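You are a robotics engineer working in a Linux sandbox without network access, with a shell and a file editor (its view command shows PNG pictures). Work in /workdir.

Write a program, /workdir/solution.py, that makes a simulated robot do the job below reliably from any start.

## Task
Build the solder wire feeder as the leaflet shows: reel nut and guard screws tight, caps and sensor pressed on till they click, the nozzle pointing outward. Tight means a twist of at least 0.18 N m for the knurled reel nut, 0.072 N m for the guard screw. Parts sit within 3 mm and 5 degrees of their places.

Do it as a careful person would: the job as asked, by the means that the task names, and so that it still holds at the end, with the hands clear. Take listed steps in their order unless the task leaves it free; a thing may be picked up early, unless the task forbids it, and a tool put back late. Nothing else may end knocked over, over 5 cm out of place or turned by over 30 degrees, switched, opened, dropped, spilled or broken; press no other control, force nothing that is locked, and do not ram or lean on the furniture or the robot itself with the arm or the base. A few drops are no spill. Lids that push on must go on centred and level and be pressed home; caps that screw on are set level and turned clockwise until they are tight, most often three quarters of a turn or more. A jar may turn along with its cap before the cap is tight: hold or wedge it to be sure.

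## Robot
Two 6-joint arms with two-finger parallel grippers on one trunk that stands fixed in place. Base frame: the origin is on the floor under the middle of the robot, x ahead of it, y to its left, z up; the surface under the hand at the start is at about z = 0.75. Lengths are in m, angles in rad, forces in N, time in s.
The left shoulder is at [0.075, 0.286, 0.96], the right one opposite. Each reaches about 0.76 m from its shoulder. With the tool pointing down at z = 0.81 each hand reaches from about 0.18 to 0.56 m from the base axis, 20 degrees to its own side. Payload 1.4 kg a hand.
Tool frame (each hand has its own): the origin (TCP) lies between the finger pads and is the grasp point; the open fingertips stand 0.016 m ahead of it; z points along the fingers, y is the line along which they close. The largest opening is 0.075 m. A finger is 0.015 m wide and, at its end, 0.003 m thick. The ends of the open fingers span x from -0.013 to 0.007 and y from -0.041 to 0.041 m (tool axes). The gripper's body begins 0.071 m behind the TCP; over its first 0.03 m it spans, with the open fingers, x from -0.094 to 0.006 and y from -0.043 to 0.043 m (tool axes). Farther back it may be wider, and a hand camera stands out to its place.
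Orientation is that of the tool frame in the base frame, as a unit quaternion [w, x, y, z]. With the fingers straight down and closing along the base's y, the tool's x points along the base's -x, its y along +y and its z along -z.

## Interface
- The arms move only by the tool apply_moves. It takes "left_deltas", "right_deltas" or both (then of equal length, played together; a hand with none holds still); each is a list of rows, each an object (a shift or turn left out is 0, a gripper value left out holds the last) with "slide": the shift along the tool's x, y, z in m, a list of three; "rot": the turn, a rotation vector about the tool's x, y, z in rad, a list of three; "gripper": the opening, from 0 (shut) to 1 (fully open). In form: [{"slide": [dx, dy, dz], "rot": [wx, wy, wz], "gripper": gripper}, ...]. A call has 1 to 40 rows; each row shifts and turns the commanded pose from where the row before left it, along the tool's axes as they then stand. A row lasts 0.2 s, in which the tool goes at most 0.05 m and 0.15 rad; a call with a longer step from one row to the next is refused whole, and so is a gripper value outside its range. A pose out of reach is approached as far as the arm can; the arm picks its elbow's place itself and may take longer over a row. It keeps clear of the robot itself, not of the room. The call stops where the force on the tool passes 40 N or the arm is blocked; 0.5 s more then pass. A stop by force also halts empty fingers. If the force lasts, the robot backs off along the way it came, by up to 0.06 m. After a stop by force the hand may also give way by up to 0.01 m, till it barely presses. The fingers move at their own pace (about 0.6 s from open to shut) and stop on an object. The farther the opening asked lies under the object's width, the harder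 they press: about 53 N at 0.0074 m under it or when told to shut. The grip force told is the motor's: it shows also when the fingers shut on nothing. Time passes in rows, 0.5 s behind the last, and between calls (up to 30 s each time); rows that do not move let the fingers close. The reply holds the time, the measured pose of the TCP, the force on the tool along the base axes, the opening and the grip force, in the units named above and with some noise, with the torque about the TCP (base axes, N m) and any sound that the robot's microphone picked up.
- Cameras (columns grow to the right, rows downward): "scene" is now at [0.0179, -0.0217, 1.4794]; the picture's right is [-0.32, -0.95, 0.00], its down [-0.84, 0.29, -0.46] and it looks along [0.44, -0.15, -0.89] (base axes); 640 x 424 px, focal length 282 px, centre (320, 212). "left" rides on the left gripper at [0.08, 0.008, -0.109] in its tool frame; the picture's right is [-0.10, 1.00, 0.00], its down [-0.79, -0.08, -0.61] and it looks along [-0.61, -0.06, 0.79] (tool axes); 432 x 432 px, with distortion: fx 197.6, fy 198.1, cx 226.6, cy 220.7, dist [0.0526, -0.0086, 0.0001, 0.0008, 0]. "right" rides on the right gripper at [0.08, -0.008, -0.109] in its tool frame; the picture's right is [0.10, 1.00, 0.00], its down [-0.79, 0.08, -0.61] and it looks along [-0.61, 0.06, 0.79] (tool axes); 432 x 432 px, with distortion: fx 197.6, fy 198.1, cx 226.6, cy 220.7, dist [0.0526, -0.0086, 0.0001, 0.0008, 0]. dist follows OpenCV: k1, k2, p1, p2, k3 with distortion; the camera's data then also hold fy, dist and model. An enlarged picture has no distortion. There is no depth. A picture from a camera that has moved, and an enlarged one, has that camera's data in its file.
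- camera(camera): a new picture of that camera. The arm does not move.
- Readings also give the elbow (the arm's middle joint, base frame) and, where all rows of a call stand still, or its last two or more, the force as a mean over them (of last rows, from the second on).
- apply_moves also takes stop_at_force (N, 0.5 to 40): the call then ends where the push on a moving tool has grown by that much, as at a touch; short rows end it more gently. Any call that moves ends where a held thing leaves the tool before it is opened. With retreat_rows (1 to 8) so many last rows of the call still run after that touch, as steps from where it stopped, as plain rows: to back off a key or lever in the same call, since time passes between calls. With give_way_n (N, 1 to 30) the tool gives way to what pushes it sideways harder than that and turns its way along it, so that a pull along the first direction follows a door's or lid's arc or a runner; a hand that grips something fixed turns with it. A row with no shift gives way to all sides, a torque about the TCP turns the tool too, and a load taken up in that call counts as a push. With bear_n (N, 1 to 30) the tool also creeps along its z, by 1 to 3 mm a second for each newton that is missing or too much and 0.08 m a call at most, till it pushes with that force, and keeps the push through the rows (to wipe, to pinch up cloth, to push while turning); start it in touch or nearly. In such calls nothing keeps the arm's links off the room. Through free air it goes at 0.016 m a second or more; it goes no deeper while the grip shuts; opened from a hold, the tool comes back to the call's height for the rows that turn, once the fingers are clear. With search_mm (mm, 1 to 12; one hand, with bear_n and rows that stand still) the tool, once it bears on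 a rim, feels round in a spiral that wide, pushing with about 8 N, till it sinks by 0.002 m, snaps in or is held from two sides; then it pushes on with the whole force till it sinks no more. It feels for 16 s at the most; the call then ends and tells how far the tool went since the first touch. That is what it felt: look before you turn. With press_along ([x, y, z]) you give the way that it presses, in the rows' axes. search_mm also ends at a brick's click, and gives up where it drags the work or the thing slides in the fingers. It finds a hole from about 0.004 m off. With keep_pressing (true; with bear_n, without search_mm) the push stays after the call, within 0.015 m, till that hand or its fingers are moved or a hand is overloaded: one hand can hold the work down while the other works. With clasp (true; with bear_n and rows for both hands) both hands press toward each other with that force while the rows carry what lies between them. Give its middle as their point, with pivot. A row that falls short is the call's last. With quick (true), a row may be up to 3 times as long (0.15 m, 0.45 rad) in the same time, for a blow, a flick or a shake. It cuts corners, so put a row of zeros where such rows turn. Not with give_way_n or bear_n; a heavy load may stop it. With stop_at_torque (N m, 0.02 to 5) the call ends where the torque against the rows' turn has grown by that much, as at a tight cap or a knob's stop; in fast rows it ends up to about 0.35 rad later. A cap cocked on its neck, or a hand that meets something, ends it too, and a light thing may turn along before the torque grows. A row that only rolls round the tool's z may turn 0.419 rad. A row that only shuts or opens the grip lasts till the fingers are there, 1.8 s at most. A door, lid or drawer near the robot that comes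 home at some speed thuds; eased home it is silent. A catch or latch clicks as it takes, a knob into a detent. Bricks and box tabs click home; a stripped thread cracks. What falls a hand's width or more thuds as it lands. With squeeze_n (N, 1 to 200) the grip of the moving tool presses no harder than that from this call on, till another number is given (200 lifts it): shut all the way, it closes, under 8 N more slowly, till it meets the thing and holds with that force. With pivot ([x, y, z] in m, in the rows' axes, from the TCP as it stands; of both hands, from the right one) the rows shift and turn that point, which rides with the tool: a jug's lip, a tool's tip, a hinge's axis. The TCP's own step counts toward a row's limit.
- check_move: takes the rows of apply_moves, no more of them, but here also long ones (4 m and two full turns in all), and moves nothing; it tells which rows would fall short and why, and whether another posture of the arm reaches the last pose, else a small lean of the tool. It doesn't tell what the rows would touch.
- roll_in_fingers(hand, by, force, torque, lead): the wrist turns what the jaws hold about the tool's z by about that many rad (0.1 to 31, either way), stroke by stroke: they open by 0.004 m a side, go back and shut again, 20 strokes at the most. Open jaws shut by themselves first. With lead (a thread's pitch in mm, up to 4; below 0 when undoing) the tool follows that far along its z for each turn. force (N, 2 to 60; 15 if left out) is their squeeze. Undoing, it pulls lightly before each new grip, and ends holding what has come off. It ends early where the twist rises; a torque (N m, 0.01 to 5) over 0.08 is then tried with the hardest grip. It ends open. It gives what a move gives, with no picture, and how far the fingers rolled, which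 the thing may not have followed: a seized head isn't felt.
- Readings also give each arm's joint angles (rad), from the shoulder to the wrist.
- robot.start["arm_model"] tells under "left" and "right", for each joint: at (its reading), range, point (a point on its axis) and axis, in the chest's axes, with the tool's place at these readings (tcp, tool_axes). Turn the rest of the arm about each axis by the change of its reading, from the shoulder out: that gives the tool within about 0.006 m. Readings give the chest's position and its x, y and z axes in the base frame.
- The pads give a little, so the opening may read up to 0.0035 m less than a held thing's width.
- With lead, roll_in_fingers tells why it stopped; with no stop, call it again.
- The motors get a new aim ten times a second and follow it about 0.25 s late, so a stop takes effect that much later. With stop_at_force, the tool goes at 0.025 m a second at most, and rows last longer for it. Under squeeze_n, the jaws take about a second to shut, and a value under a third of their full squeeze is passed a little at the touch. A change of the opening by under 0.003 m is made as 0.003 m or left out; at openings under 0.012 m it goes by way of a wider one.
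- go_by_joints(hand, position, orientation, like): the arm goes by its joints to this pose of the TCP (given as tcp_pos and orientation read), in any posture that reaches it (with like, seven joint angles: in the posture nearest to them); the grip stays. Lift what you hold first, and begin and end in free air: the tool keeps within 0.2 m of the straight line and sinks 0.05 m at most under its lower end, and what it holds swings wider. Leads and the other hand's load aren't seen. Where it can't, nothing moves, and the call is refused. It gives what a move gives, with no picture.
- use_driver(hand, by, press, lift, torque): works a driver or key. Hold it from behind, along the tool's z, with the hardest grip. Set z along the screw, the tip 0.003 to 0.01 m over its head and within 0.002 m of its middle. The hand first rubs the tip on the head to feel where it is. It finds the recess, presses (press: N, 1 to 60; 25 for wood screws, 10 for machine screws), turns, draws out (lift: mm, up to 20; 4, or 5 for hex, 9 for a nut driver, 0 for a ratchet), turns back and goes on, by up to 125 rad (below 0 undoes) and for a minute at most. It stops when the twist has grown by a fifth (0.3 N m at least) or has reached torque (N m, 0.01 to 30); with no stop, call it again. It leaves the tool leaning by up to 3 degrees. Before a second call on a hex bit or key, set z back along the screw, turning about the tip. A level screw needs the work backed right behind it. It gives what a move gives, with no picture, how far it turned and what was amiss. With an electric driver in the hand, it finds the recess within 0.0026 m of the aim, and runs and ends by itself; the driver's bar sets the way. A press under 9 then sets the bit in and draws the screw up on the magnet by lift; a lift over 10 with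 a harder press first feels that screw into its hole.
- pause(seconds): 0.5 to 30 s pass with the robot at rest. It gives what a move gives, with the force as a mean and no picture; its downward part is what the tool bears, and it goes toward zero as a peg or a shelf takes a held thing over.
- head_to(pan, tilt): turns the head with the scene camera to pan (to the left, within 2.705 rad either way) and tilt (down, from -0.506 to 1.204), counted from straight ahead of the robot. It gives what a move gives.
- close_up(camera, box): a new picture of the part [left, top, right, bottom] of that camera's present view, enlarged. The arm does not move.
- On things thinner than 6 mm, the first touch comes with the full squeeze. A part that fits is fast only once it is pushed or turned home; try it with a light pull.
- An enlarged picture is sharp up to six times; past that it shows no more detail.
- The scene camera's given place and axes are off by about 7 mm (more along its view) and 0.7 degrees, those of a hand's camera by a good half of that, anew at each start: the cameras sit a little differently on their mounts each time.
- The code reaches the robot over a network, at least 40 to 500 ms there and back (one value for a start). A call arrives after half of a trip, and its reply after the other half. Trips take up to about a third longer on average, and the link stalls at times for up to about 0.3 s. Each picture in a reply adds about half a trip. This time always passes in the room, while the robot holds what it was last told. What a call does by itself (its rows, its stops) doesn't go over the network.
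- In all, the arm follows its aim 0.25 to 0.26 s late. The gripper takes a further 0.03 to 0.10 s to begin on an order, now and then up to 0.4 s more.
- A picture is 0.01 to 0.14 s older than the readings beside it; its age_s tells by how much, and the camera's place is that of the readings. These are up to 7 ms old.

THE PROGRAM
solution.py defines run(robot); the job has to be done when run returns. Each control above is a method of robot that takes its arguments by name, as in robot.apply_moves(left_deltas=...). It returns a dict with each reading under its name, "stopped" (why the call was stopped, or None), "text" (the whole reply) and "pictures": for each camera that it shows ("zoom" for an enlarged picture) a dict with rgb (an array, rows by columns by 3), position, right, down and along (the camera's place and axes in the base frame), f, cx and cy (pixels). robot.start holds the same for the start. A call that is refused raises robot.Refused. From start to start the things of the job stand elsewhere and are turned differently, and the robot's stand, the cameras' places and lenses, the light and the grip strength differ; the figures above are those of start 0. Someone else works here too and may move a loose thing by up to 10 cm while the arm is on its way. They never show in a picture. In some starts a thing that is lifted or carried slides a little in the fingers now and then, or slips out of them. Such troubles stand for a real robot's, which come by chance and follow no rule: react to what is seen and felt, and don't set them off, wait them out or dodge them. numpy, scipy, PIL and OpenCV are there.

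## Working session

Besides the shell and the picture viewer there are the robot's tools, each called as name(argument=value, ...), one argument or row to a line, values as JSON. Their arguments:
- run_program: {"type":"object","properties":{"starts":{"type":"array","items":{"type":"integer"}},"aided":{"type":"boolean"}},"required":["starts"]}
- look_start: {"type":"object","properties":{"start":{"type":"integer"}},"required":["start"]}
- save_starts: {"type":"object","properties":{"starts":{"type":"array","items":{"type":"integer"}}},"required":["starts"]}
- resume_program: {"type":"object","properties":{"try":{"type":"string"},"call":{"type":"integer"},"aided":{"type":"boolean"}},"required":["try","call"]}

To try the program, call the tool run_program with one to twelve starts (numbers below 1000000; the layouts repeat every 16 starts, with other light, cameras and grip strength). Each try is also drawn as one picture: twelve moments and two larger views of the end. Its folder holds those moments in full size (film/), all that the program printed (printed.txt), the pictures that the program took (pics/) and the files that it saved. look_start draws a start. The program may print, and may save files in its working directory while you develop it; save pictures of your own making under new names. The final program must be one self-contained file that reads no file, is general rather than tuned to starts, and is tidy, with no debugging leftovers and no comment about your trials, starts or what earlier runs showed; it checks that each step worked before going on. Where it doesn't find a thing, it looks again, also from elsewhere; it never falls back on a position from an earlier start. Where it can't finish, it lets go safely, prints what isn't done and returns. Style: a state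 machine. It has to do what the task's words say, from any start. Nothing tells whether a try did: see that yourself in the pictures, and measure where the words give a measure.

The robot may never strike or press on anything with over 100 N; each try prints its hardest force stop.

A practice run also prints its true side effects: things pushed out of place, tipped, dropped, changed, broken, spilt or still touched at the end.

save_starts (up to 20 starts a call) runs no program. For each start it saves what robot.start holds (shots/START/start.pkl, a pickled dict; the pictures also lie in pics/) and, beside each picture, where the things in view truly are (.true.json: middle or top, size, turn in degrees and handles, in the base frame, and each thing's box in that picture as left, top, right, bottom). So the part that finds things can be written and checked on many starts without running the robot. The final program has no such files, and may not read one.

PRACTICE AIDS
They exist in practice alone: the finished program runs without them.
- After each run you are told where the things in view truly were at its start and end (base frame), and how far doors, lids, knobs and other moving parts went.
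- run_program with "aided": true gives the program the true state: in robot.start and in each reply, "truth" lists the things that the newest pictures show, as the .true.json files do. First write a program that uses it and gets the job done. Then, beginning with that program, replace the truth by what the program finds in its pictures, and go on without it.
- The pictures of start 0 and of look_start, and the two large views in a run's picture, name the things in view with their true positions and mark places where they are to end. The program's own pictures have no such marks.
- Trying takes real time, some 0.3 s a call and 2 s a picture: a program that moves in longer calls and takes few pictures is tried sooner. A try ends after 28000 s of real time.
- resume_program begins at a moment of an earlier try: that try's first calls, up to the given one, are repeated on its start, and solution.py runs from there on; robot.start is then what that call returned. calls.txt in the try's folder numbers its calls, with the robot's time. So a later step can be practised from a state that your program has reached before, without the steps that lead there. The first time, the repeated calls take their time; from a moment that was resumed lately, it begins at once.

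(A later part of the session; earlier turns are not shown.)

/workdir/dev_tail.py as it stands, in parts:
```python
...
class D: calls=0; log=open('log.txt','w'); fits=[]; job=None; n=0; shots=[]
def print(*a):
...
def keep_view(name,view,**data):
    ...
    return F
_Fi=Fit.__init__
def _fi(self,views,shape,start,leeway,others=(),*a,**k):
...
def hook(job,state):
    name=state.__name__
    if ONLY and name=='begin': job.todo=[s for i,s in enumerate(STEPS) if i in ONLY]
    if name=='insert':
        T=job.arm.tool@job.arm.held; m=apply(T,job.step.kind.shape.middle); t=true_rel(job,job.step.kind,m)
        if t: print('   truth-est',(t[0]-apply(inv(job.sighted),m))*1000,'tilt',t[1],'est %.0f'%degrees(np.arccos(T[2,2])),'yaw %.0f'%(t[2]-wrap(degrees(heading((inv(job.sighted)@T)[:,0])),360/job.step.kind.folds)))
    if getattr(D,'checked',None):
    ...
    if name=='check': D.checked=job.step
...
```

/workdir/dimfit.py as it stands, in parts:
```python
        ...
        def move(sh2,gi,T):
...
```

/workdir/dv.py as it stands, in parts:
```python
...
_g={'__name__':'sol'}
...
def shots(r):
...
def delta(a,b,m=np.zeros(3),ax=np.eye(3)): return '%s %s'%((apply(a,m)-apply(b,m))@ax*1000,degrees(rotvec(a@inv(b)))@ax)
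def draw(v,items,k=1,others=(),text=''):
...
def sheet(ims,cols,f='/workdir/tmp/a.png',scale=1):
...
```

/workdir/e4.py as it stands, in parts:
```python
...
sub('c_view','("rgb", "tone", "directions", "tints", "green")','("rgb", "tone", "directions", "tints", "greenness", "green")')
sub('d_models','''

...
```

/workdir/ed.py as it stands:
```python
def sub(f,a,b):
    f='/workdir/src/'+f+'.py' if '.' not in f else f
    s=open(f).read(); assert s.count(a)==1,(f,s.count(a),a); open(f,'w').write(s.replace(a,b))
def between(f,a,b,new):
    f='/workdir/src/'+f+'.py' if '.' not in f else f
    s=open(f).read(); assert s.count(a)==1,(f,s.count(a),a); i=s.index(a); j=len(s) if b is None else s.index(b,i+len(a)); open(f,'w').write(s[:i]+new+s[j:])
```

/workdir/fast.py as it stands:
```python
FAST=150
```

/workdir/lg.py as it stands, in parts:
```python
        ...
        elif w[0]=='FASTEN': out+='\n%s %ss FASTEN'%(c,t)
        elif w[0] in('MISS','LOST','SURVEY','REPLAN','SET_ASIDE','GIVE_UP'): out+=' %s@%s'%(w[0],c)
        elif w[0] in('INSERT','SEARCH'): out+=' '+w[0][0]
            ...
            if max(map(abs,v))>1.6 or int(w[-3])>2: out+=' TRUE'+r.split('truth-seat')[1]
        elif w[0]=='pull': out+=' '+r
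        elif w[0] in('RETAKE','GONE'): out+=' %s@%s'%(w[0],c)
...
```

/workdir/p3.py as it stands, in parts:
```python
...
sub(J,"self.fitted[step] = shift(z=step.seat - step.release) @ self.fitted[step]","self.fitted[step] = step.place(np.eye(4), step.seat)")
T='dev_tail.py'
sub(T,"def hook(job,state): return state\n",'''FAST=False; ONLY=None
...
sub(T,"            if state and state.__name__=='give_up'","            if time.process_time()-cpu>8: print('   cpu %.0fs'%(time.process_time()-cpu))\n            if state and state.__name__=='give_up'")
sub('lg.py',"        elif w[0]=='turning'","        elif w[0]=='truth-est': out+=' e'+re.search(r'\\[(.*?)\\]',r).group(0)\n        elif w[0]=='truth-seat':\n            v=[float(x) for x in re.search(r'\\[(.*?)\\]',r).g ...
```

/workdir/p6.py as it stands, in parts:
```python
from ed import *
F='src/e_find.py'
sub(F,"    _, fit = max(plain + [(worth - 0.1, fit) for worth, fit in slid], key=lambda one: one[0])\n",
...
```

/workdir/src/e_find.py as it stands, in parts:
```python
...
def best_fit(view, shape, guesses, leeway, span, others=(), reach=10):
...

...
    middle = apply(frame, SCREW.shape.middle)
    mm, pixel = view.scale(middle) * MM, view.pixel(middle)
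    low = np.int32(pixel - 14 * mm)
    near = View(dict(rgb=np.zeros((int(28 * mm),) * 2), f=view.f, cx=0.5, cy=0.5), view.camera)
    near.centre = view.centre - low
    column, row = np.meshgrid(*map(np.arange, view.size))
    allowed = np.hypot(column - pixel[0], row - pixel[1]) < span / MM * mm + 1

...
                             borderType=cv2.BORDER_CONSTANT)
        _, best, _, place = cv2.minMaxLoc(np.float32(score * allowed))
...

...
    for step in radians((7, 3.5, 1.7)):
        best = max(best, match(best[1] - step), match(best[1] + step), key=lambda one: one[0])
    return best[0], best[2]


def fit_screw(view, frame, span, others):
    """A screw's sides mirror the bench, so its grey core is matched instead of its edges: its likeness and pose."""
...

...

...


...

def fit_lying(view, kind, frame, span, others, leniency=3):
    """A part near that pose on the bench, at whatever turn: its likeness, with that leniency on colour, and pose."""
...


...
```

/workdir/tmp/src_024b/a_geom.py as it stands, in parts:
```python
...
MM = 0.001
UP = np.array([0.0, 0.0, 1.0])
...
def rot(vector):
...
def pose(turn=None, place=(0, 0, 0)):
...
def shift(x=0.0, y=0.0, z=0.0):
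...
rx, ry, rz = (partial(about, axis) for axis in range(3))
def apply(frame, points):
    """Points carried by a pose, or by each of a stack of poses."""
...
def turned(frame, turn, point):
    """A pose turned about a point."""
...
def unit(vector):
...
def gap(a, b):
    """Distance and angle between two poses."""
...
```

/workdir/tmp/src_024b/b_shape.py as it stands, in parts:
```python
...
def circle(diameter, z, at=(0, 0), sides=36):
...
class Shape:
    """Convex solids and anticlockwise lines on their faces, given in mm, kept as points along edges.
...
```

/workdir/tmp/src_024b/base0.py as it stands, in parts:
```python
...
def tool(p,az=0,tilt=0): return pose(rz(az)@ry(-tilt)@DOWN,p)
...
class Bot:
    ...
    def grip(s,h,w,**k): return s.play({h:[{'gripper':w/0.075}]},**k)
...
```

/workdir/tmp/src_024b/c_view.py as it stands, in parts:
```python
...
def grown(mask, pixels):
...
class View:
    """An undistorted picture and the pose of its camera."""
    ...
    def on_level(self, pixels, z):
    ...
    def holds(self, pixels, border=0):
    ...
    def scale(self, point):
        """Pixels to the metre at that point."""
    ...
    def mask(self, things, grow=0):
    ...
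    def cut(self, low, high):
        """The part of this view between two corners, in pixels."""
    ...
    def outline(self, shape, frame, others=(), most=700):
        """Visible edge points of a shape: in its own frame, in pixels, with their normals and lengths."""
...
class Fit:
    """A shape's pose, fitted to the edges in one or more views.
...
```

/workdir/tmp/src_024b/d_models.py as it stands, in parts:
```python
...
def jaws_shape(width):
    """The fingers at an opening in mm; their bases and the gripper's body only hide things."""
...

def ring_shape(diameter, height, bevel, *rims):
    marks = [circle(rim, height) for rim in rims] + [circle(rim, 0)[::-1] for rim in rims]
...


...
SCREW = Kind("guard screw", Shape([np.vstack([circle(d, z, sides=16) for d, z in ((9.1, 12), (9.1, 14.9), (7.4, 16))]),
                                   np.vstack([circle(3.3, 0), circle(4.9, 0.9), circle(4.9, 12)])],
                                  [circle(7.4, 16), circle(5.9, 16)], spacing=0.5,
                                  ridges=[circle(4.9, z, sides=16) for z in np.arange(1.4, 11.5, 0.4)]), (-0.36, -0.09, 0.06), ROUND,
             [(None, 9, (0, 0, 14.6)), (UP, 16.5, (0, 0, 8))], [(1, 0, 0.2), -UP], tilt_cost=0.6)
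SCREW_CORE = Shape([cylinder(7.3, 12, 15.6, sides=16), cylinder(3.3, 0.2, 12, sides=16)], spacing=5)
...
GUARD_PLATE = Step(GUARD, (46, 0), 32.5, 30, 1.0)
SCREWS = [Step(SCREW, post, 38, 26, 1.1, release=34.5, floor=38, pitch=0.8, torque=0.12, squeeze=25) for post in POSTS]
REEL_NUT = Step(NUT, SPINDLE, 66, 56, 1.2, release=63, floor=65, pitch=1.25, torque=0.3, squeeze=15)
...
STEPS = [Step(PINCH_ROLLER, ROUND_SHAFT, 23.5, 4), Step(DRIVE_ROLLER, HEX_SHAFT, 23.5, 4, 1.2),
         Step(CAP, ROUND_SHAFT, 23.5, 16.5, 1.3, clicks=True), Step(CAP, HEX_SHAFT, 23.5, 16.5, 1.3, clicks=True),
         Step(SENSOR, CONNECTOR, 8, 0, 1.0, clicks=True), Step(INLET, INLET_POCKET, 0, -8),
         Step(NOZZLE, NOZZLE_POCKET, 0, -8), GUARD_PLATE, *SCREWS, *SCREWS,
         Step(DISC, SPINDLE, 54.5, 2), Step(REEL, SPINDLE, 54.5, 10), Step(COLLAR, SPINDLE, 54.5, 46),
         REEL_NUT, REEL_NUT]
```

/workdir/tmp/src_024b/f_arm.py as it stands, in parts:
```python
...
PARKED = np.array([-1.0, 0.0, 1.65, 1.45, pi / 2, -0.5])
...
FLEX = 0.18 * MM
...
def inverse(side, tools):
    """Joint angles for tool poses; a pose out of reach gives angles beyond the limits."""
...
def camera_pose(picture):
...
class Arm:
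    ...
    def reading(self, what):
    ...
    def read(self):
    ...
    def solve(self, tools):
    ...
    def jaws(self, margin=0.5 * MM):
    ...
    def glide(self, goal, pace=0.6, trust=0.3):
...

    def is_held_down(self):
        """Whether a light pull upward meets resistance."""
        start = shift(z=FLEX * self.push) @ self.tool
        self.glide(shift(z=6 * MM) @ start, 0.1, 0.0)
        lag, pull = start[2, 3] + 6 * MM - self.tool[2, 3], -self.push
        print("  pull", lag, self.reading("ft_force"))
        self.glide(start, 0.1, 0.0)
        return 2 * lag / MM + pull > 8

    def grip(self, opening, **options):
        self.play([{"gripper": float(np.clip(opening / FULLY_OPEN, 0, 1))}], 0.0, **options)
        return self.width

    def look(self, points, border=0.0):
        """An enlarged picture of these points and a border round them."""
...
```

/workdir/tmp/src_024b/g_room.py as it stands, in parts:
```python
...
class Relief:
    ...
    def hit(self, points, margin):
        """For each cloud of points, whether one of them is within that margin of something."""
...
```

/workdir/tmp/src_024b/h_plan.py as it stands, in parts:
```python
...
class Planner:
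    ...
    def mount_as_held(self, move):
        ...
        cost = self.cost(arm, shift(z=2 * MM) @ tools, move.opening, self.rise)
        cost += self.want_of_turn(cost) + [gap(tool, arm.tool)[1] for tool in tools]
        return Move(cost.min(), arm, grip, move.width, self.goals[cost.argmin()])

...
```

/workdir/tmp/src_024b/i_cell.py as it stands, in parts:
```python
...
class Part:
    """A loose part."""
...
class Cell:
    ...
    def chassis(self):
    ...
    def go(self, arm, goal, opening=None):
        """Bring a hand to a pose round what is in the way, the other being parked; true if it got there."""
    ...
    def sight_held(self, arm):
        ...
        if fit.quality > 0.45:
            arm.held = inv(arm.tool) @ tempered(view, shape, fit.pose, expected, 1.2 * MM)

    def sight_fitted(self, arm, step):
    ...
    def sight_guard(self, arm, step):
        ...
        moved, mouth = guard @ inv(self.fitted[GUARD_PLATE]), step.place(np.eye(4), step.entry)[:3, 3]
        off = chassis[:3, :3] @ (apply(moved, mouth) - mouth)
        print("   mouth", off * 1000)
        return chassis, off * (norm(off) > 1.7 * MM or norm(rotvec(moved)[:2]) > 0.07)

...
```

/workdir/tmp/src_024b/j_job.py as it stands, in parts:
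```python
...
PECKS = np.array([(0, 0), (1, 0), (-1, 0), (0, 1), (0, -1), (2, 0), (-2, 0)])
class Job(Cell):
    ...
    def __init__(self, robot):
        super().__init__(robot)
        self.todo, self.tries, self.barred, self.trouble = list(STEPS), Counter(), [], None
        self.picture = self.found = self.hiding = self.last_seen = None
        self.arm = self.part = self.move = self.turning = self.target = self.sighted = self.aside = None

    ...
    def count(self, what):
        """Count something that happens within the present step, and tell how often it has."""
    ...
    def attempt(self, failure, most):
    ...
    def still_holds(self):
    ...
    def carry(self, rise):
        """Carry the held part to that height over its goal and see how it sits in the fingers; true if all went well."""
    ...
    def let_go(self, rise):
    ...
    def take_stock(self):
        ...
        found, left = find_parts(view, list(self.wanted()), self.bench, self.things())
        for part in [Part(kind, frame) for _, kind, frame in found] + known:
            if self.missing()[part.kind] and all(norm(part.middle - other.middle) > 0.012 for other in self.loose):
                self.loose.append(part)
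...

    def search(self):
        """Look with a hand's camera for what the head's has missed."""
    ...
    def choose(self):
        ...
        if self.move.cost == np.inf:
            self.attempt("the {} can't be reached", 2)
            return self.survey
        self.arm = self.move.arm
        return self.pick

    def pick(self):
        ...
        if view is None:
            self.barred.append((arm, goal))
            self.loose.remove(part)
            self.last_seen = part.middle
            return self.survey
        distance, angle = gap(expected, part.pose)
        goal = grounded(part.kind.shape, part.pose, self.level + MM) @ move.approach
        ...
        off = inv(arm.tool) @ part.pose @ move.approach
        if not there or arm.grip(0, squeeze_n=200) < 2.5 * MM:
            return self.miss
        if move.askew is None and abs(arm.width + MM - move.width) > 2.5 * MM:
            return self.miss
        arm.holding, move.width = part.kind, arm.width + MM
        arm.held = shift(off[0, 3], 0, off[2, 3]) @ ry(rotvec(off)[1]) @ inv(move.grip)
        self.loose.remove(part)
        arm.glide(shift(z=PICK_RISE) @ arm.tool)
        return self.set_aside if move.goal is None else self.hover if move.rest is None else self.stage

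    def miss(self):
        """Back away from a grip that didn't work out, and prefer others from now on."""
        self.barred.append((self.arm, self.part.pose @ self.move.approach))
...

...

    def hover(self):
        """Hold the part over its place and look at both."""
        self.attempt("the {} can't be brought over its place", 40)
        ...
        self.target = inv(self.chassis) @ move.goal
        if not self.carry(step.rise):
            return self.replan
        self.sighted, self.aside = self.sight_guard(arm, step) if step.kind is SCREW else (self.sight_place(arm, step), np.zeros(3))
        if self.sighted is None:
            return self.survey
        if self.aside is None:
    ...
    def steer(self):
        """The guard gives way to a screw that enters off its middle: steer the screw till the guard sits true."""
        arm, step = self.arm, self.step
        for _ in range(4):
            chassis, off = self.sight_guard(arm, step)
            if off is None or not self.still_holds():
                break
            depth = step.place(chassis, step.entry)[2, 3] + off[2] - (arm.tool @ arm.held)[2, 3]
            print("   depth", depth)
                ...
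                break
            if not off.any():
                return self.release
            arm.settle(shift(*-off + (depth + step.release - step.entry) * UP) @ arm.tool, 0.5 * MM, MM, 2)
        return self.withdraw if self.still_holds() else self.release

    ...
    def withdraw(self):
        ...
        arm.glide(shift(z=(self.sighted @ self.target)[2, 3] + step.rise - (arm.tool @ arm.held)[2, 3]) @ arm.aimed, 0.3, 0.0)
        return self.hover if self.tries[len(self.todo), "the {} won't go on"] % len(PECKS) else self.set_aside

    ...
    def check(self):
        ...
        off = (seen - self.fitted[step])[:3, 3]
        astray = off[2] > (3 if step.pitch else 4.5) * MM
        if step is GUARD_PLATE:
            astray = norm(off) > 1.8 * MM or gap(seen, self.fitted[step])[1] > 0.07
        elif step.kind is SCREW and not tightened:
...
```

View /workdir/tmp/a.png

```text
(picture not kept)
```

```bash
cd /workdir; export OMP_NUM_THREADS=1; cp -r src tmp/src_024b; python - <<'E'
from ed import *
s=open('src/e_find.py').read()
a=s.index('def fit_screw('); b=s.index('def fit_lying(')
s=s[:a]+'''def best_cover(view, image, stencil_of, frame, span, axis, turns, toll=0.0):
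    """A screw, shifted across the line of sight and turned about an axis, where its stencil covers most of an image."""
    middle = apply(frame, SCREW.shape.middle)
    mm, pixel = view.scale(middle) * MM, view.pixel(middle)
    low = np.int32(pixel - 14 * mm)
    near = View(dict(rgb=np.zeros((int(28 * mm),) * 2), f=view.f, cx=0.5, cy=0.5), view.camera)
    near.centre = view.centre - low
    column, row = np.meshgrid(*map(np.arange, view.size))
    allowed = np.hypot(column - pixel[0], row - pixel[1]) < span / MM * mm + 1

    def match(turn):
        start = turned(frame, pose(rot(turn * axis)), middle)
        score = cv2.filter2D(np.float32(image), -1, stencil_of(near, start), anchor=(np.int32(pixel) - low).tolist(),
                             borderType=cv2.BORDER_CONSTANT)
        _, best, _, place = cv2.minMaxLoc(np.float32(score * allowed))
        return best - toll * turn ** 2, turn, shift(*view.camera[:3, :2] @ (place - np.int32(pixel)) / mm * MM) @ start

    best = max(map(match, radians(turns)), key=lambda one: one[0])
    for step in radians((7, 3.5, 1.7)):
        best = max(best, match(best[1] - step), match(best[1] + step), key=lambda one: one[0])
    return best[0], best[2]


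def fit_screw(view, frame, span, others):
    """A screw's sides mirror the bench, so its grey core is matched instead of its edges: its likeness and pose."""
    mm = view.scale(frame[:3, 3]) * MM

    def stencil_of(near, place):
        core, whole = near.mask([(SCREW_CORE, place)]), near.mask([(SCREW.shape, place)])
        return (core + 0.3 * (whole & ~core) - 1.2 * (grown(whole, 3 * mm) & ~grown(whole, 0.6 * mm))) / core.sum()

    grey = cv2.GaussianBlur((1 - view.greenness) * ~view.mask(others, mm), (0, 0), 0.3 * mm)
    return best_cover(view, grey, stencil_of, frame, span, UP, np.arange(0, 360, 15) if abs(frame[2, 2]) < 0.9 else [0])


def fit_profile(view, expected, jaws, tool):
    """The pose of a held screw that is seen against the bench along the closing line, or None."""
    fingers = best_fit(view, jaws, [tool], (0.006,) * 3 + (0.03,) * 3, 0.018, reach=8)
    view.camera = tool @ inv(fingers.pose) @ view.camera
    mm = view.scale(tool[:3, 3]) * MM
    beside = ~view.mask([(jaws, tool)], 0.6 * mm)
    _, frame = best_cover(view, (0.65 - view.greenness) * beside, lambda near, place: near.mask([(SCREW.shape, place)]) / mm ** 2,
                          expected, 0.008, tool[:3, 1], np.arange(-45, 46, 9), 8)
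    inside, around = (view.mask([(SCREW.shape, frame)], grow * mm) & beside for grow in (0, 4))
    shown, stray = (inside & ~view.green).sum() / mm ** 2, (around & ~inside & ~view.green).sum() / mm ** 2
    print("   profile %.2f" % fingers.quality, shown, stray, delta(frame, expected, np.zeros(3), tool[:3, :3]))
    return frame if fingers.quality > 0.55 and shown > 6 + 2 * stray else None


'''+s[b:]
open('src/e_find.py','w').write(s)
E
cat > t49.py <<'E'
from dv import *
import dv
dv._g['delta']=delta; dv._g['print']=lambda *a: sys.stdout.write(' '.join('%.1f'%x if isinstance(x,float) else str(x) for x in a)+' ')
ims=[]
for r in sys.argv[1:]:
  for s in [s for s in shots(r) if s['name']=='show']:
    v=s['view']; tool=s['tool']; jaws=jaws_shape(round(s['width']/MM)); exp=tool@s['held']
    sys.stdout.write(r+' '); T=fit_profile(v,exp,jaws,tool); print('mid',None if T is None else delta(T,exp,SCREW.shape.middle,tool[:3,:3]))
    p=v.pixel(apply(tool,(0,0,0.010))); w=v.cut(p-80,p+80)
    ims.append(draw(w,[(jaws,tool)],2,text=r+' '+str(s['tag'])))
    if T is None: continue
    _,px,_,_=w.outline(Shape([SCREW.shape.corners[0]/MM,SCREW.shape.corners[1]/MM]),T)
    for q in px: cv2.circle(ims[-1],tuple(np.int32(q*2+.5)),1,(255,255,0),-1)
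sheet(ims,4)
E
python t49.py 029 030 031 032
```

```text
029    profile 0.76 58.1 125.3 [-2.6 -2.3  0.2] [ 0.  57.2  0. ] mid None
029    profile 0.81 14.4 0.5 [-2. -0. -2.] [ 0.  -1.7 -0. ] mid [-1.9 -0.  -2.2] [ 0.  -1.7 -0. ]
029    profile 0.82 15.1 1.3 [-2.1  1.1 -2. ] [ 0.  -3.5 -0. ] mid [-1.9  1.1 -2.4] [ 0.  -3.5 -0. ]
030    profile 0.80 22.7 0.2 [ 0.5  0.6 -6.2] [0.  7.3 0. ] mid [ 0.2  0.6 -5.2] [0.  7.3 0. ]
030    profile 0.83 21.5 0.8 [-0.1  0.7 -5.5] [-0.  0.  0.] mid [-0.1  0.7 -5.5] [-0.  0.  0.]
030    profile 0.83 23.3 0.6 [ 0.4  1.8 -6.1] [-0.   7.3  0. ] mid [ 0.1  1.8 -5.1] [-0.   7.3  0. ]
031    profile 0.84 66.1 1.1 [-1.3 -0.1  0.8] [ 0.  -1.7  0. ] mid [-1.1 -0.1  1. ] [ 0.  -1.7  0. ]
031    profile 0.87 68.5 0.9 [-0.7  0.1  1.6] [-0.   1.8 -0. ] mid [-0.9  0.1  1.4] [-0.   1.8 -0. ]
031    profile 0.88 71.5 1.8 [-0.8 -0.5  1.9] [-0.   3.5 -0. ] mid [-1.1 -0.5  1.6] [-0.   3.5 -0. ]
032    profile 0.81 28.2 0.3 [-1.2  0.1 -0.4] [-0.  -1.8 -0. ] mid [-1.1  0.1 -0.7] [-0.  -1.8 -0. ]
032    profile 0.86 29.0 0.5 [-1.2  0.1 -0.7] [ 0. -0. -0.] mid [-1.2  0.1 -0.7] [ 0. -0. -0.]
032    profile 0.83 27.6 1.0 [-1.   0.4 -1. ] [-0.  0.  0.] mid [-1.   0.4 -1. ] [-0.  0.  0.]
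```

View /workdir/tmp/a.png

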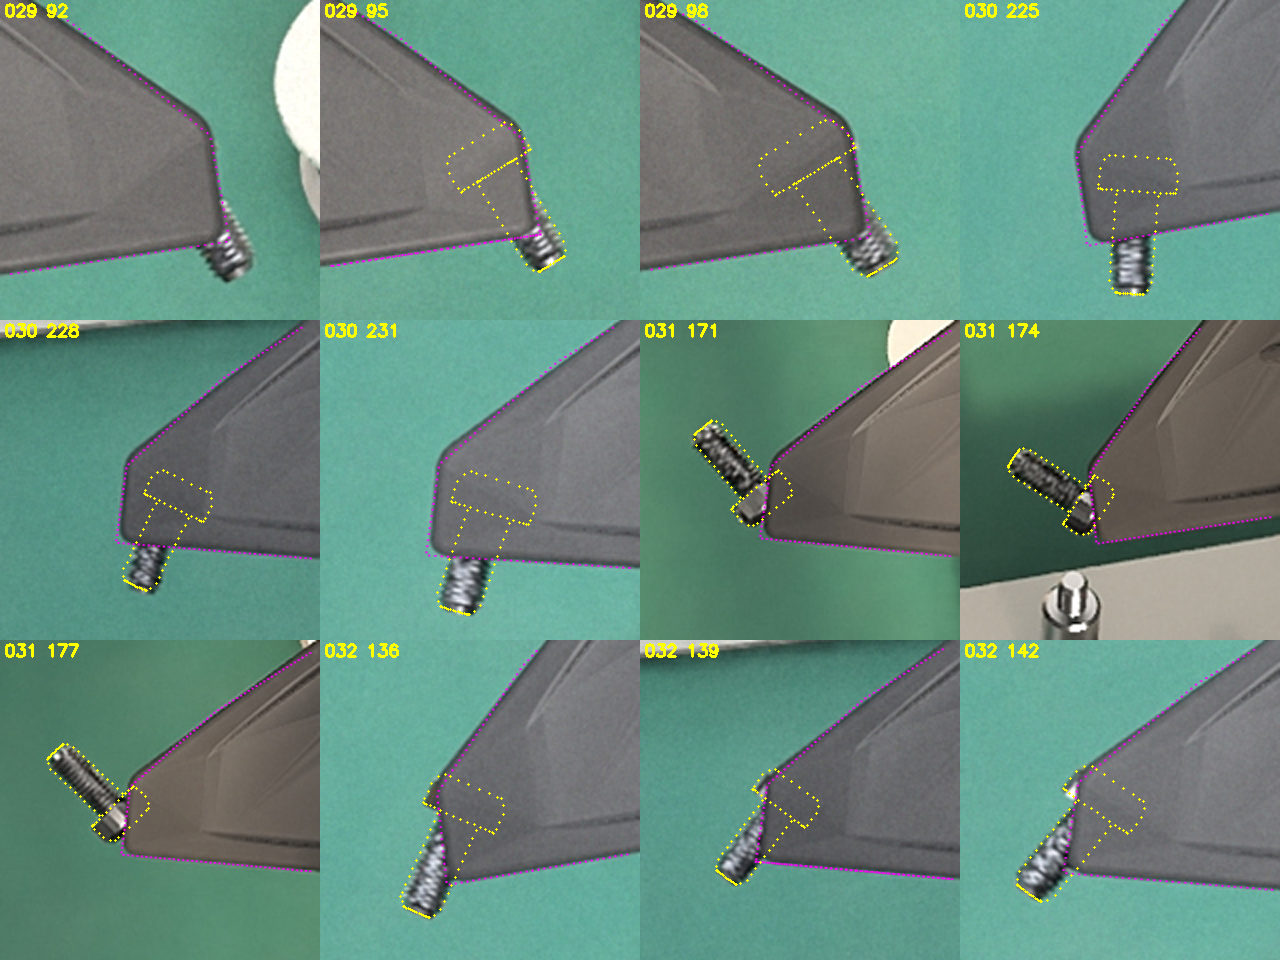

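```bash
cd /workdir; for r in 48 51 52 53; do echo == $r; grep -E " at \[|depth|mouth|RELEASE|WITHDRAW|truth-seat" runs/024_start$r/log.txt | sed -E 's/ +/ /g; s/\[[0-9]+ [0-9]+s\]//' | cut -c1-90 | tr '\n' '|' | sed 's/| at/\nat/g' | cut -c1-260 | head -24; echo; done
```

```text
== 48
 at [ 0.5 -0.1 -0.5] [ 0.2 0.3 -0.3] [-0.8 1.4 6.5]
at [ 0.5 -0.1 -0.5] [ 0.2 0.3 -0.3] [-0.8 1.4 6.5]| RELEASE | truth-seat [-0.5 -0.3 -0. ] tilt 0 yaw 0| mouth [ 0.6 -0.5 0. ]
at [ 0.2 -1.1 2.2] [-0.5 0.2 -0.2] [-2.1 -0.4 3.3]| mouth [ 0.6 -0.4 -0.2]| depth 1.0mm| WITHDRAW | mouth [ 0.6 -0.6 -0.3]
at [0.7 0.1 3.1] [-0.6 -0.2 -0.1] [-0.6 -0.1 3.7]| mouth [-0. -0.2 -0.1]| depth 0.2mm| WITHDRAW | mouth [ 0.5 -0.7 -0.2]
at [ 1.5 -0.9 2.7] [-0.8 -1. -0.3] [-1.9 -0.2 4.9]| mouth [ 0.8 0.4 -0.2]| depth 0.4mm| WITHDRAW | mouth [ 0.6 -0.5 -0.2]
at [1.5 0.2 3.1] [ 0.1 -0.7 -0.3] [-1.3 0.5 4.9]| mouth [ 0.6 0.1 -0.2]| depth 0.3mm| WITHDRAW | mouth [ 0.4 -0.8 -0.4]
at [ 0.2 -0.2 2.9] [-0.3 -0.1 -0.2] [-3.8 0. 4.5]| mouth [-0.1 -0.7 0.1]| depth 0.5mm| WITHDRAW | mouth [ 0.5 -0.6 -0.2]
at [0.7 0.7 3.4] [-0.3 -0.5 -0.2] [-1.3 -1. 4.5]| mouth [ 0.4 -0.1 -0.2]| depth 0.2mm| WITHDRAW | mouth [ 0.7 -0.7 -0.3]
at [ 1.4 -0.1 3.3] [ 0. -0.4 -0.1] [-0.3 0.1 3.8]| mouth [ 0.6 0.1 -0.2]| depth 0.3mm| WITHDRAW | mouth [ 0.7 -0.5 -0.1]
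at [-0.4 -0. 0.5] [ 0.1 0.1 -0.1] [-0.1 -0.9 2. ]| mouth [ 1. 0.9 -0. ]| depth 3.0mm| RELEASE | mouth [ 0.3 -0.5 -0.6]| truth-seat [-0.1 0.2 5. ] tilt 0 yaw 6| mouth [ 0. 0.2 -0.1]
at [-0.5 -0. 0.3] [-0.1 -0.1 -0.2] [0.3 0.3 0.6]| mouth [ 0.1 0.4 -0. ]| depth 3.2mm| RELEASE | mouth [-0.1 0.3 -0.3]| truth-seat [-0.1 -0.2 5. ] tilt 0 yaw -1|

== 51
 at [-0.5 0.2 -0.6] [-0.2 0.1 0.2] [2. 0.7 6.2]
at [-0.5 0.2 -0.6] [-0.2 0.1 0.2] [2. 0.7 6.2]| RELEASE | truth-seat [ 0. -0.2 -0. ] tilt 0 yaw 0| mouth [ 0.3 -0.4 0.3]
at [-0.3 -0.2 0.2] [0.1 0.4 0.1] [-1.7 1.4 0.7]| mouth [-0.4 -0.5 0.1]| depth 3.1mm| RELEASE | mouth [ 0.6 -0.4 -0. ]| truth-seat [-0.4 -0.2 5. ] tilt 0 yaw 5| mouth [0.5 0.8 0.3]
at [ 0.7 -1.6 1. ] [ 0. -0.3 0.2] [-1.5 0.3 2.5]| mouth [ 0.5 -0. 0.2]| depth 2.5mm| RELEASE | mouth [ 1.2 0.2 -1.5]| truth-seat [-0.6 -0.2 5. ] tilt 0 yaw 0| WITHDRAW |

== 52
 at [ 0.2 -0.4 -0.9] [ 0.1 -0.1 -0.2] [2.7 0.4 7.7]
at [ 0.2 -0.4 -0.9] [ 0.1 -0.1 -0.2] [2.7 0.4 7.7]| RELEASE | truth-seat [-0. 0. -0.] tilt 0 yaw 0| mouth [-0.3 1. 0.4]
at [-0.1 0. 0.5] [-0.4 0.3 -0. ] [-1.4 0.3 1.4]| mouth [-1.3 1.5 0.5]| depth 3.7mm| mouth [-0.2 0.7 0. ]| depth 3.9mm| RELEASE | mouth [-0.1 -0.7 0.6]| truth-seat [-0. -0. 5.] tilt 0 yaw -6| mouth [ 0.4 -0.3 -1.9]
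at [-0.2 2. 3.5] [ 1.3 -0.1 0.2] [-1.5 -0.8 4.5]| mouth [-0.4 0.2 3. ]| depth 4.1mm| mouth [-0.6 -1.3 0.7]| depth 5.8mm| RELEASE | mouth [ 0.4 -0. -2.1]| truth-seat [ 0. -0. 5.] tilt 0 yaw 4| WITHDRAW | mouth [-0. -0.3 -2.1]
at [-0.6 -0.1 -0.2] [ 0.2 0.3 -0. ] [-0.4 -0.1 1.2]| mouth [-0.2 -0.5 -2.1]| depth 4.0mm| mouth [-0.6 -0.5 -2.2]| depth 2.7mm| mouth [-0.5 -0.4 -2.3]| depth 1.1mm| WITHDRAW | mouth [-0.4 -0.5 -2.2]
at [1.2 0.6 4.1] [ 0.4 -0.8 0.1] [-1.2 -1.5 3.6]| mouth [-0.9 -0.6 0.6]| depth 1.8mm| RELEASE | truth-seat [-3.7 2.7 12. ] tilt 0 yaw 6| WITHDRAW |

== 53
 at [-0.2 -0.7 -0.5] [-0.1 0.2 0.2] [-3.7 -1.4 1.6]
at [-0.2 -0.7 -0.5] [-0.1 0.2 0.2] [-3.7 -1.4 1.6]| RELEASE | truth-seat [-0.1 1. -0. ] tilt 0 yaw 0| mouth [0.4 0.3 0.5]
at [-0. -0.6 1.1] [-0.4 0. -0. ] [0. 0.6 0.5]| mouth [ 0.1 -0.1 0.3]| depth 2.0mm| RELEASE | mouth [ 0.3 -0.9 -1.9]| truth-seat [0.5 0.4 5. ] tilt 0 yaw -2| WITHDRAW | mouth [-0.1 0.1 0. ]
at [ 0.2 -0.1 1.9] [-0.2 0.2 -0. ] [-1. 0.5 4. ]| mouth [1.9 0.5 0.9]| depth 5.6mm| mouth [-0.1 0. 0.1]| depth 5.9mm| RELEASE | truth-seat [-0.1 -0.4 5. ] tilt 0 yaw -3| mouth [ 0.3 -0.4 -0. ]
at [1.6 0.1 2.5] [ 0.4 -0.8 -0.1] [-0.4 0.1 3.1]| mouth [-0. -0.3 0. ]| depth 0.2mm| WITHDRAW | mouth [ 0.6 -0.4 -0.4]
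at [ 1.2 -0.2 1.4] [ 0.1 -0.4 -0.1] [-1. 0.8 1.7]| mouth [ 0.2 -0.1 0.2]| depth 0.2mm| WITHDRAW | mouth [ 0.7 -0.5 -0.3]
at [0.8 0.1 1.3] [-0.1 -0.3 0.1] [0.6 0.5 3.1]| mouth [ 0.5 -0.4 -0.1]| depth 0.2mm| WITHDRAW | mouth [ 0.3 -0.3 -0.2]
at [0.5 0.5 1.3] [-0.1 -0.3 0.3] [ 0. -0.1 1.3]| mouth [1. 0. 0.3]| depth 0.8mm| WITHDRAW | mouth [ 1.3 -0.1 0.3]
at [ 0.6 -0.1 0.6] [ 0.1 -0.1 -0.2] [-0.2 0.3 2.3]| mouth [ 1. -0. 0.4]| depth 0.7mm| WITHDRAW | mouth [ 0.5 -0.3 -0. ]
at [0.5 0.6 1.3] [ 0. -0.3 -0. ] [ 0.2 -0.3 0.9]| mouth [ 1.3 -0.2 0.3]| depth 0.9mm| WITHDRAW | mouth [ 0.6 -0.4 -0.1]
at [1.2 0.9 1.5] [ 0.4 -0.5 -0.1] [-2.2 -1.7 1.7]| mouth [ 0.7 -0.1 0.5]| depth 0.7mm| WITHDRAW | mouth [-0.2 -0.2 0.1]
at [2.2 0.9 3.1] [ 0.6 -1.1 -0.2] [0.2 0.1 2.7]| mouth [-0.4 -0.6 -0.2]| depth -0.1mm| WITHDRAW | mouth [ 0.1 -0.3 -0.1]
at [1.1 0.4 2.2] [ 0.2 -0.5 -0.1] [-1.7 -2. 3.6]| mouth [-0.3 -0.7 -0.2]| depth 0.0mm| WITHDRAW | mouth [ 0.9 -0.2 0. ]
at [0.7 0.5 2.8] [ 0.1 -0.6 0. ] [0.3 0.1 2.2]| mouth [-0.3 -0.6 -0.1]| depth -0.3mm| WITHDRAW | mouth [ 0.7 -0.2 -0.1]
at [0.8 0.2 2.4] [-0.1 -0.5 -0.2] [-1.2 -0.6 3.1]| mouth [-0.7 -0.5 -0.1]| depth -0.2mm| WITHDRAW | mouth [ 1. -0.3 -0.1]
at [0.9 0. 2.3] [ 0.3 -0.2 -0.1] [-0.8 0. 2.5]| mouth [-0.5 -0.5 -0.1]| depth -0.2mm| WITHDRAW | mouth [ 0.5 -0.3 -0.2]
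at [1.9 1.7 2.8] [ 0.4 -0.7 0.1] [-1.2 -0.9 2.4]| mouth [ 1.3 -0.4 -0. ]| depth -0.5mm| WITHDRAW | mouth [ 0.2 -0.2 0.2]
at [1.5 0.7 3.1] [ 0.2 -0.5 0. ] [-0.6 -0.3 2.3]| mouth [ 1. -0.4 0. ]| depth -1.2mm| WITHDRAW | mouth [-0.4 -0.3 0. ]
at [1. 0.1 0.7] [ 0.4 -0.1 -0.2] [-0.8 -0.9 1.8]| mouth [-0.6 -0.4 0.2]| depth 2.6mm| RELEASE | mouth [-0.3 -0.3 -0.1]| truth-seat [ 0.7 -0.2 5. ] tilt 0 yaw -6|
```

```bash
cd /workdir; export OMP_NUM_THREADS=1; python - <<'E'
from ed import *
sub('e_find','''    view.camera = tool @ inv(fingers.pose) @ view.camera
''','''    view.camera = tool @ PROFILE_SHIFT @ inv(fingers.pose) @ view.camera
''')
sub('e_find','beside = ~view.mask([(jaws, tool)], 0.6 * mm)','beside = ~view.mask([(jaws, tool @ PROFILE_SHIFT)], 0.6 * mm)')
sub('e_find',"expected, 0.008, tool[:3, 1], np.arange(-45, 46, 9), 8)","expected, 0.008, tool[:3, 1], np.arange(-45, 46, 9), 3)")
sub('d_models','''def ring_shape(''','''# Seen from the side, the fingers' rounded outline lies this far from where the hand's camera takes them to be.
PROFILE_SHIFT = shift(1.1 * MM, 0, 0.7 * MM)


def ring_shape(''')
sub('d_models','release=34.5','release=34')
between('f_arm','    def is_held_down(self):','    def grip(self','''    def is_held_down(self):
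        """Whether a light pull upward meets resistance; if that is unclear, it pulls a little farther."""
        start, felt = shift(z=FLEX * self.push) @ self.tool, []
        for rise, low, high in ((5 * MM, 4.5, 12), (9 * MM, 10, 10)):
            self.glide(shift(z=rise) @ start, 0.1, 0.0)
            resistance = 2 * (start[2, 3] + rise - self.tool[2, 3]) / MM - self.push
            print("  pull", start[2, 3] + rise - self.tool[2, 3], self.reading("ft_force"), "%.1f" % resistance)
            felt.append(resistance)
            if not low < resistance < high:
                break
        self.glide(start, 0.1, 0.0)
        return felt[-1] > 10 and felt[-1] > min(felt[0] + 2.5, 12)

''')
sub('i_cell','''fit.pose, expected, 1.2 * MM)
''','''fit.pose, expected, 0 if arm.holding is SCREW else 1.2 * MM)

    def sight_profile(self, arm):
        """Show a held screw to the head from the side, against the bare bench; true if that told how it sits."""
        picture, relief = self.link("camera", camera="scene")["pictures"]["scene"], self.relief()
        whole, tools = View(picture, self.scene_fix @ camera_pose(picture)), []
        for *place, swing in product(np.arange(0.24, 0.34, 0.03), np.arange(-0.25, 0.26, 0.03), (1.05, 1.1, 1.15), (-0.5, 0, 0.5)):
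            across = arm.side * unit(whole.eye - place)
            forward_x = unit(np.cross(across, (0, arm.side, 0)))
            tools.append(pose(np.c_[forward_x, across, np.cross(forward_x, across)], place) @ ry(swing))
        tools = np.array(tools)
        pixels = whole.pixel(apply(tools, (0, 0, 0.015)))
        behind = np.stack([whole.on_level(pixels, self.level + height) for height in (0.006, 0.04, 0.08, 0.12)], 1)
        cost = relief.cost(arm, tools, arm.width, 0) + 3 * norm(tools[:, :3, 3] - whole.eye, axis=1)
        cost += 0.1 * norm(arm.solve(tools) - PARKED, axis=1) + np.where(whole.holds(pixels, 55), 0, np.inf)
        cost += sum(relief.hit(behind, margin) for margin in (6, 12, 24))
        cost += [2 * (cv2.pointPolygonTest(np.float32(self.bench[:, :2]), spot[:2], True) < 0.04) for spot in behind[:, 0]]
        for _ in range(3):
            goal = tools[cost.argmin()]
            cost += 3 * (norm(tools[:, :3, 3] - goal[:3, 3], axis=1) < 0.06)
            if not self.go(arm, goal):
                return False
            u, v = np.int32(whole.pixel(arm.tool[:3, 3])).clip(53, whole.size - 53).tolist()
            picture = self.link("close_up", camera="scene", box=[u - 53, v - 35, u + 53, v + 35])["pictures"]["zoom"]
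            seen = fit_profile(View(picture, whole.camera), arm.tool @ arm.held, *arm.jaws()[:2])
            if seen is not None:
                held = inv(arm.tool) @ seen
                arm.held = shift(y=(arm.held - held)[1, 3]) @ held
                return True
        return False
''')
sub('i_cell','''        off = chassis[:3, :3] @ (apply(moved, mouth) - mouth)
''','''        off = chassis[:3, :3] @ (apply(moved, mouth) - mouth) * (1, 1, 0)
''')
sub('h_plan','[gap(tool, arm.tool)[1] for tool in tools]','[gap(tool, move.goal @ move.grip)[1] for tool in tools]')
sub('j_job','''        return self.set_aside if move.goal is None else self.hover if move.rest is None else self.stage
''','''        return self.set_aside if move.goal is None else self.show if move.rest is None else self.stage
''')
sub('j_job','''    def hover(self):
''','''    def show(self):
        """A screw is too small for the hand's camera to tell how it sits, so the head has a look from the side."""
        arm = self.arm
        if self.step.kind is SCREW and self.still_holds():
            self.sight_profile(arm)
        self.shown = arm.held
        return self.replan if np.greater(gap(inv(arm.held), self.move.grip), (0.005, 0.08)).any() else self.hover

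    def hover(self):
''')
sub('j_job','''        if not self.carry(step.rise):
            return self.replan
''','''        if not self.carry(step.rise):
            return self.replan
        if step.kind is SCREW and gap(arm.held, self.shown)[0] > 2 * MM and self.count("slid") < 5:
            return self.show
''')
sub('j_job','self.sighted = self.aside = None','self.sighted = self.aside = self.shown = None')
sub('j_job','''[2, 3] + off[2] - (arm.tool @ arm.held)[2, 3]''','''[2, 3] - (arm.tool @ arm.held)[2, 3]''')
sub('j_job','''            if not off.any():
                return self.release''','''            if depth > 2.5 * MM and not off.any():
                return self.release''')
sub('j_job','''(depth + step.release - step.entry) * UP) @ arm.tool, 0.5 * MM, MM, 2)
        return self.withdraw if self.still_holds() else self.release''','''(depth + step.release - step.entry) * UP) @ arm.tool, 0.5 * MM, MM, 2)
        return self.withdraw if self.still_holds() and (depth < 1.5 * MM or not arm.is_held_down()) else self.release''')
sub('j_job','''        arm, step = self.arm, self.step
        for _ in range(4):
            chassis, off''','''        arm, step, depth = self.arm, self.step, 0
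        for _ in range(4):
            chassis, off''')
sub('j_job','''        return self.hover if self.tries[len(self.todo), "the {} won't go on"] % len(PECKS) else self.set_aside''','''        tries = self.tries[len(self.todo), "the {} won't go on"] % len(PECKS)
        return self.set_aside if not tries else self.hover if tries % 2 else self.show''')
sub('j_job','''        astray = off[2] > (3 if step.pitch else 4.5) * MM
        if step is GUARD_PLATE:
            astray = norm(off) > 1.8 * MM or''','''        astray = off[2] > (3 if step.pitch else 4.5) * MM and not step.clicks
        if step is GUARD_PLATE:
            astray = norm(off[:2]) > 1.8 * MM or off[2] > 3.5 * MM or''')
sub('j_job','''        arm.grip(0, squeeze_n=200)
        arm.holding = self.step.kind
''','''        arm.grip(0, squeeze_n=200)
        if self.step.pitch and arm.is_held_down():
            self.let_go(self.step.rise)
            self.todo.pop(0)
            return self.choose
        arm.holding = self.step.kind
''')
s=open('dev_tail.py').read()
s=s.replace("_Fi=Fit.__init__","""_fp=fit_profile
def fit_profile(view,expected,jaws,tool):
    view.tag=D.calls; view.tool=tool; view.width=jaws.width*MM; cam=view.camera
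    T=_fp(view,expected,jaws,tool); keep_view('show',view,kind=SCREW,shape=SCREW.shape,start=expected,pose=expected if T is None else T,others=[(jaws,tool,0)],q=T is not None,held=inv(tool)@expected); return T
_Fi=Fit.__init__""")
s=s.replace("""print('   truth-est',(t[0]-apply(inv(job.sighted),m))*1000,""","""print('   truth-est',(t[0]-apply(inv(job.sighted),m))*1000,'tool',(apply(job.sighted,t[0])-m)@job.arm.tool[:3,:3]*1000,""")
open('dev_tail.py','w').write(s)
E
grep -n "forward_x" src/i_cell.py; python - <<'E'
from dv import *
for side in (1,-1):
    eye=np.array([.018,-.02,1.48]); place=(.27,-.1*side,1.1)
    across=side*unit(eye-place); fx=unit(np.cross(across,(0,side,0))); T=pose(np.c_[fx,across,np.cross(fx,across)],place); print(T[:3,:3],inverse(side,T))
E
```

```text
177:            forward_x = unit(np.cross(across, (0, arm.side, 0)))
178:            tools.append(pose(np.c_[forward_x, across, np.cross(forward_x, across)], place) @ ry(swing))
[[-0.8 -0.5  0.1]
 [ 0.   0.2  1. ]
 [-0.6  0.8 -0.1]] [ 0.2 -0.4  2.3  0.2  0.3  0.5]
[[-0.8  0.5  0.1]
 [-0.   0.3 -1. ]
 [-0.6 -0.8 -0.2]] [ 0.2 -0.4  2.2  0.4  0.4  0.4]
```

```bash
cd /workdir; export OMP_NUM_THREADS=1; python - <<'E'
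from ed import *
between('f_arm','    def is_held_down(self):','    def grip(self','''    def is_held_down(self):
        """Whether a light pull upward meets resistance; if that is unclear, it pulls a little farther."""
        start = shift(z=FLEX * self.push) @ self.tool
        for rise in (5 * MM, 9 * MM):
            self.glide(shift(z=rise) @ start, 0.1, 0.0)
            resistance = 2 * (start[2, 3] + rise - self.tool[2, 3]) / MM - self.push
            print("  pull", start[2, 3] + rise - self.tool[2, 3], self.reading("ft_force"), "%.1f" % resistance)
            if not 5 < resistance < 12:
                break
        self.glide(start, 0.1, 0.0)
        return resistance >= 12

''')
sub('j_job','''        tries = self.tries[len(self.todo), "the {} won't go on"] % len(PECKS)
        return self.set_aside if not tries else self.hover if tries % 2 else self.show''','''        return self.show if self.tries[len(self.todo), "the {} won't go on"] % len(PECKS) else self.set_aside''')
sub('i_cell','forward_x = unit','sideways = unit'); sub('i_cell','np.c_[forward_x, across, np.cross(forward_x, across)]','np.c_[sideways, across, np.cross(sideways, across)]')
sub('j_job','''        for part in [Part(kind, frame) for _, kind, frame in found] + known:
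''','''        found = [(score - 0.25 * sum(norm(frame[:2, 3] - spot[:2]) < 0.02 for spot in self.refuted), Part(kind, frame))
                 for score, kind, frame in found]
        for part in [part for score, part in sorted(found, key=lambda one: -one[0]) if score > 0.4] + known:
''')
sub('j_job','''            self.attempt("the {} can't be reached", 2)
            return self.survey
''','''            self.attempt("the {} can't be reached", 3)
            return self.doubt
''')
sub('j_job','''            self.barred.append((arm, goal))
            self.loose.remove(part)
            self.last_seen = part.middle
            return self.survey
''','''            self.barred.append((arm, goal))
            return self.doubt
''')
sub('j_job','''    def miss(self):
''','''    def doubt(self):
        """The part isn't where it was thought to be, or not to be had there: look again, less ready to believe it."""
        self.loose.remove(self.part)
        self.refuted.append(self.part.middle)
        self.last_seen = self.part.middle
        return self.survey

    def miss(self):
''')
sub('j_job','''self.todo, self.tries, self.barred, self.trouble = list(STEPS), Counter(), [], None''','''self.todo, self.tries, self.barred, self.refuted, self.trouble = list(STEPS), Counter(), [], [], None''')
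s=open('lg.py').read()
s=s.replace("elif w[0]=='pull': out+=' '+r","elif w[0]=='pull': out+=' pull'+w[-1]\n        elif w[0]=='profile': out+=' P'+re.search(r'\\[(.*?)\\]',r).group(0)\n        elif w[0]=='depth': out+=' d'+w[1][:-2]")
s=s.replace("elif w[0]=='truth-est': out+=' e'+re.search(r'\\[(.*?)\\]',r).group(0)","elif w[0]=='truth-est': out+=' e'+re.findall(r'\\[.*?\\]',r)[-1]")
s=s.replace("'SET_ASIDE','GIVE_UP')","'SET_ASIDE','GIVE_UP','DOUBT')")
s=s.replace("elif w[0]=='seated': out+=' seat'+w[1]+'/'+re.search(r'\\[(.*?)\\]',r).group(1).split()[2]","elif w[0]=='seated': out+=(' seat'+w[1]+'/'+re.search(r'\\[(.*?)\\]',r).group(1).split()[2])*(float(w[1])<.75)")
open('lg.py','w').write(s)
E
python build.py dev fast.py
```

```text
2464 lines
```

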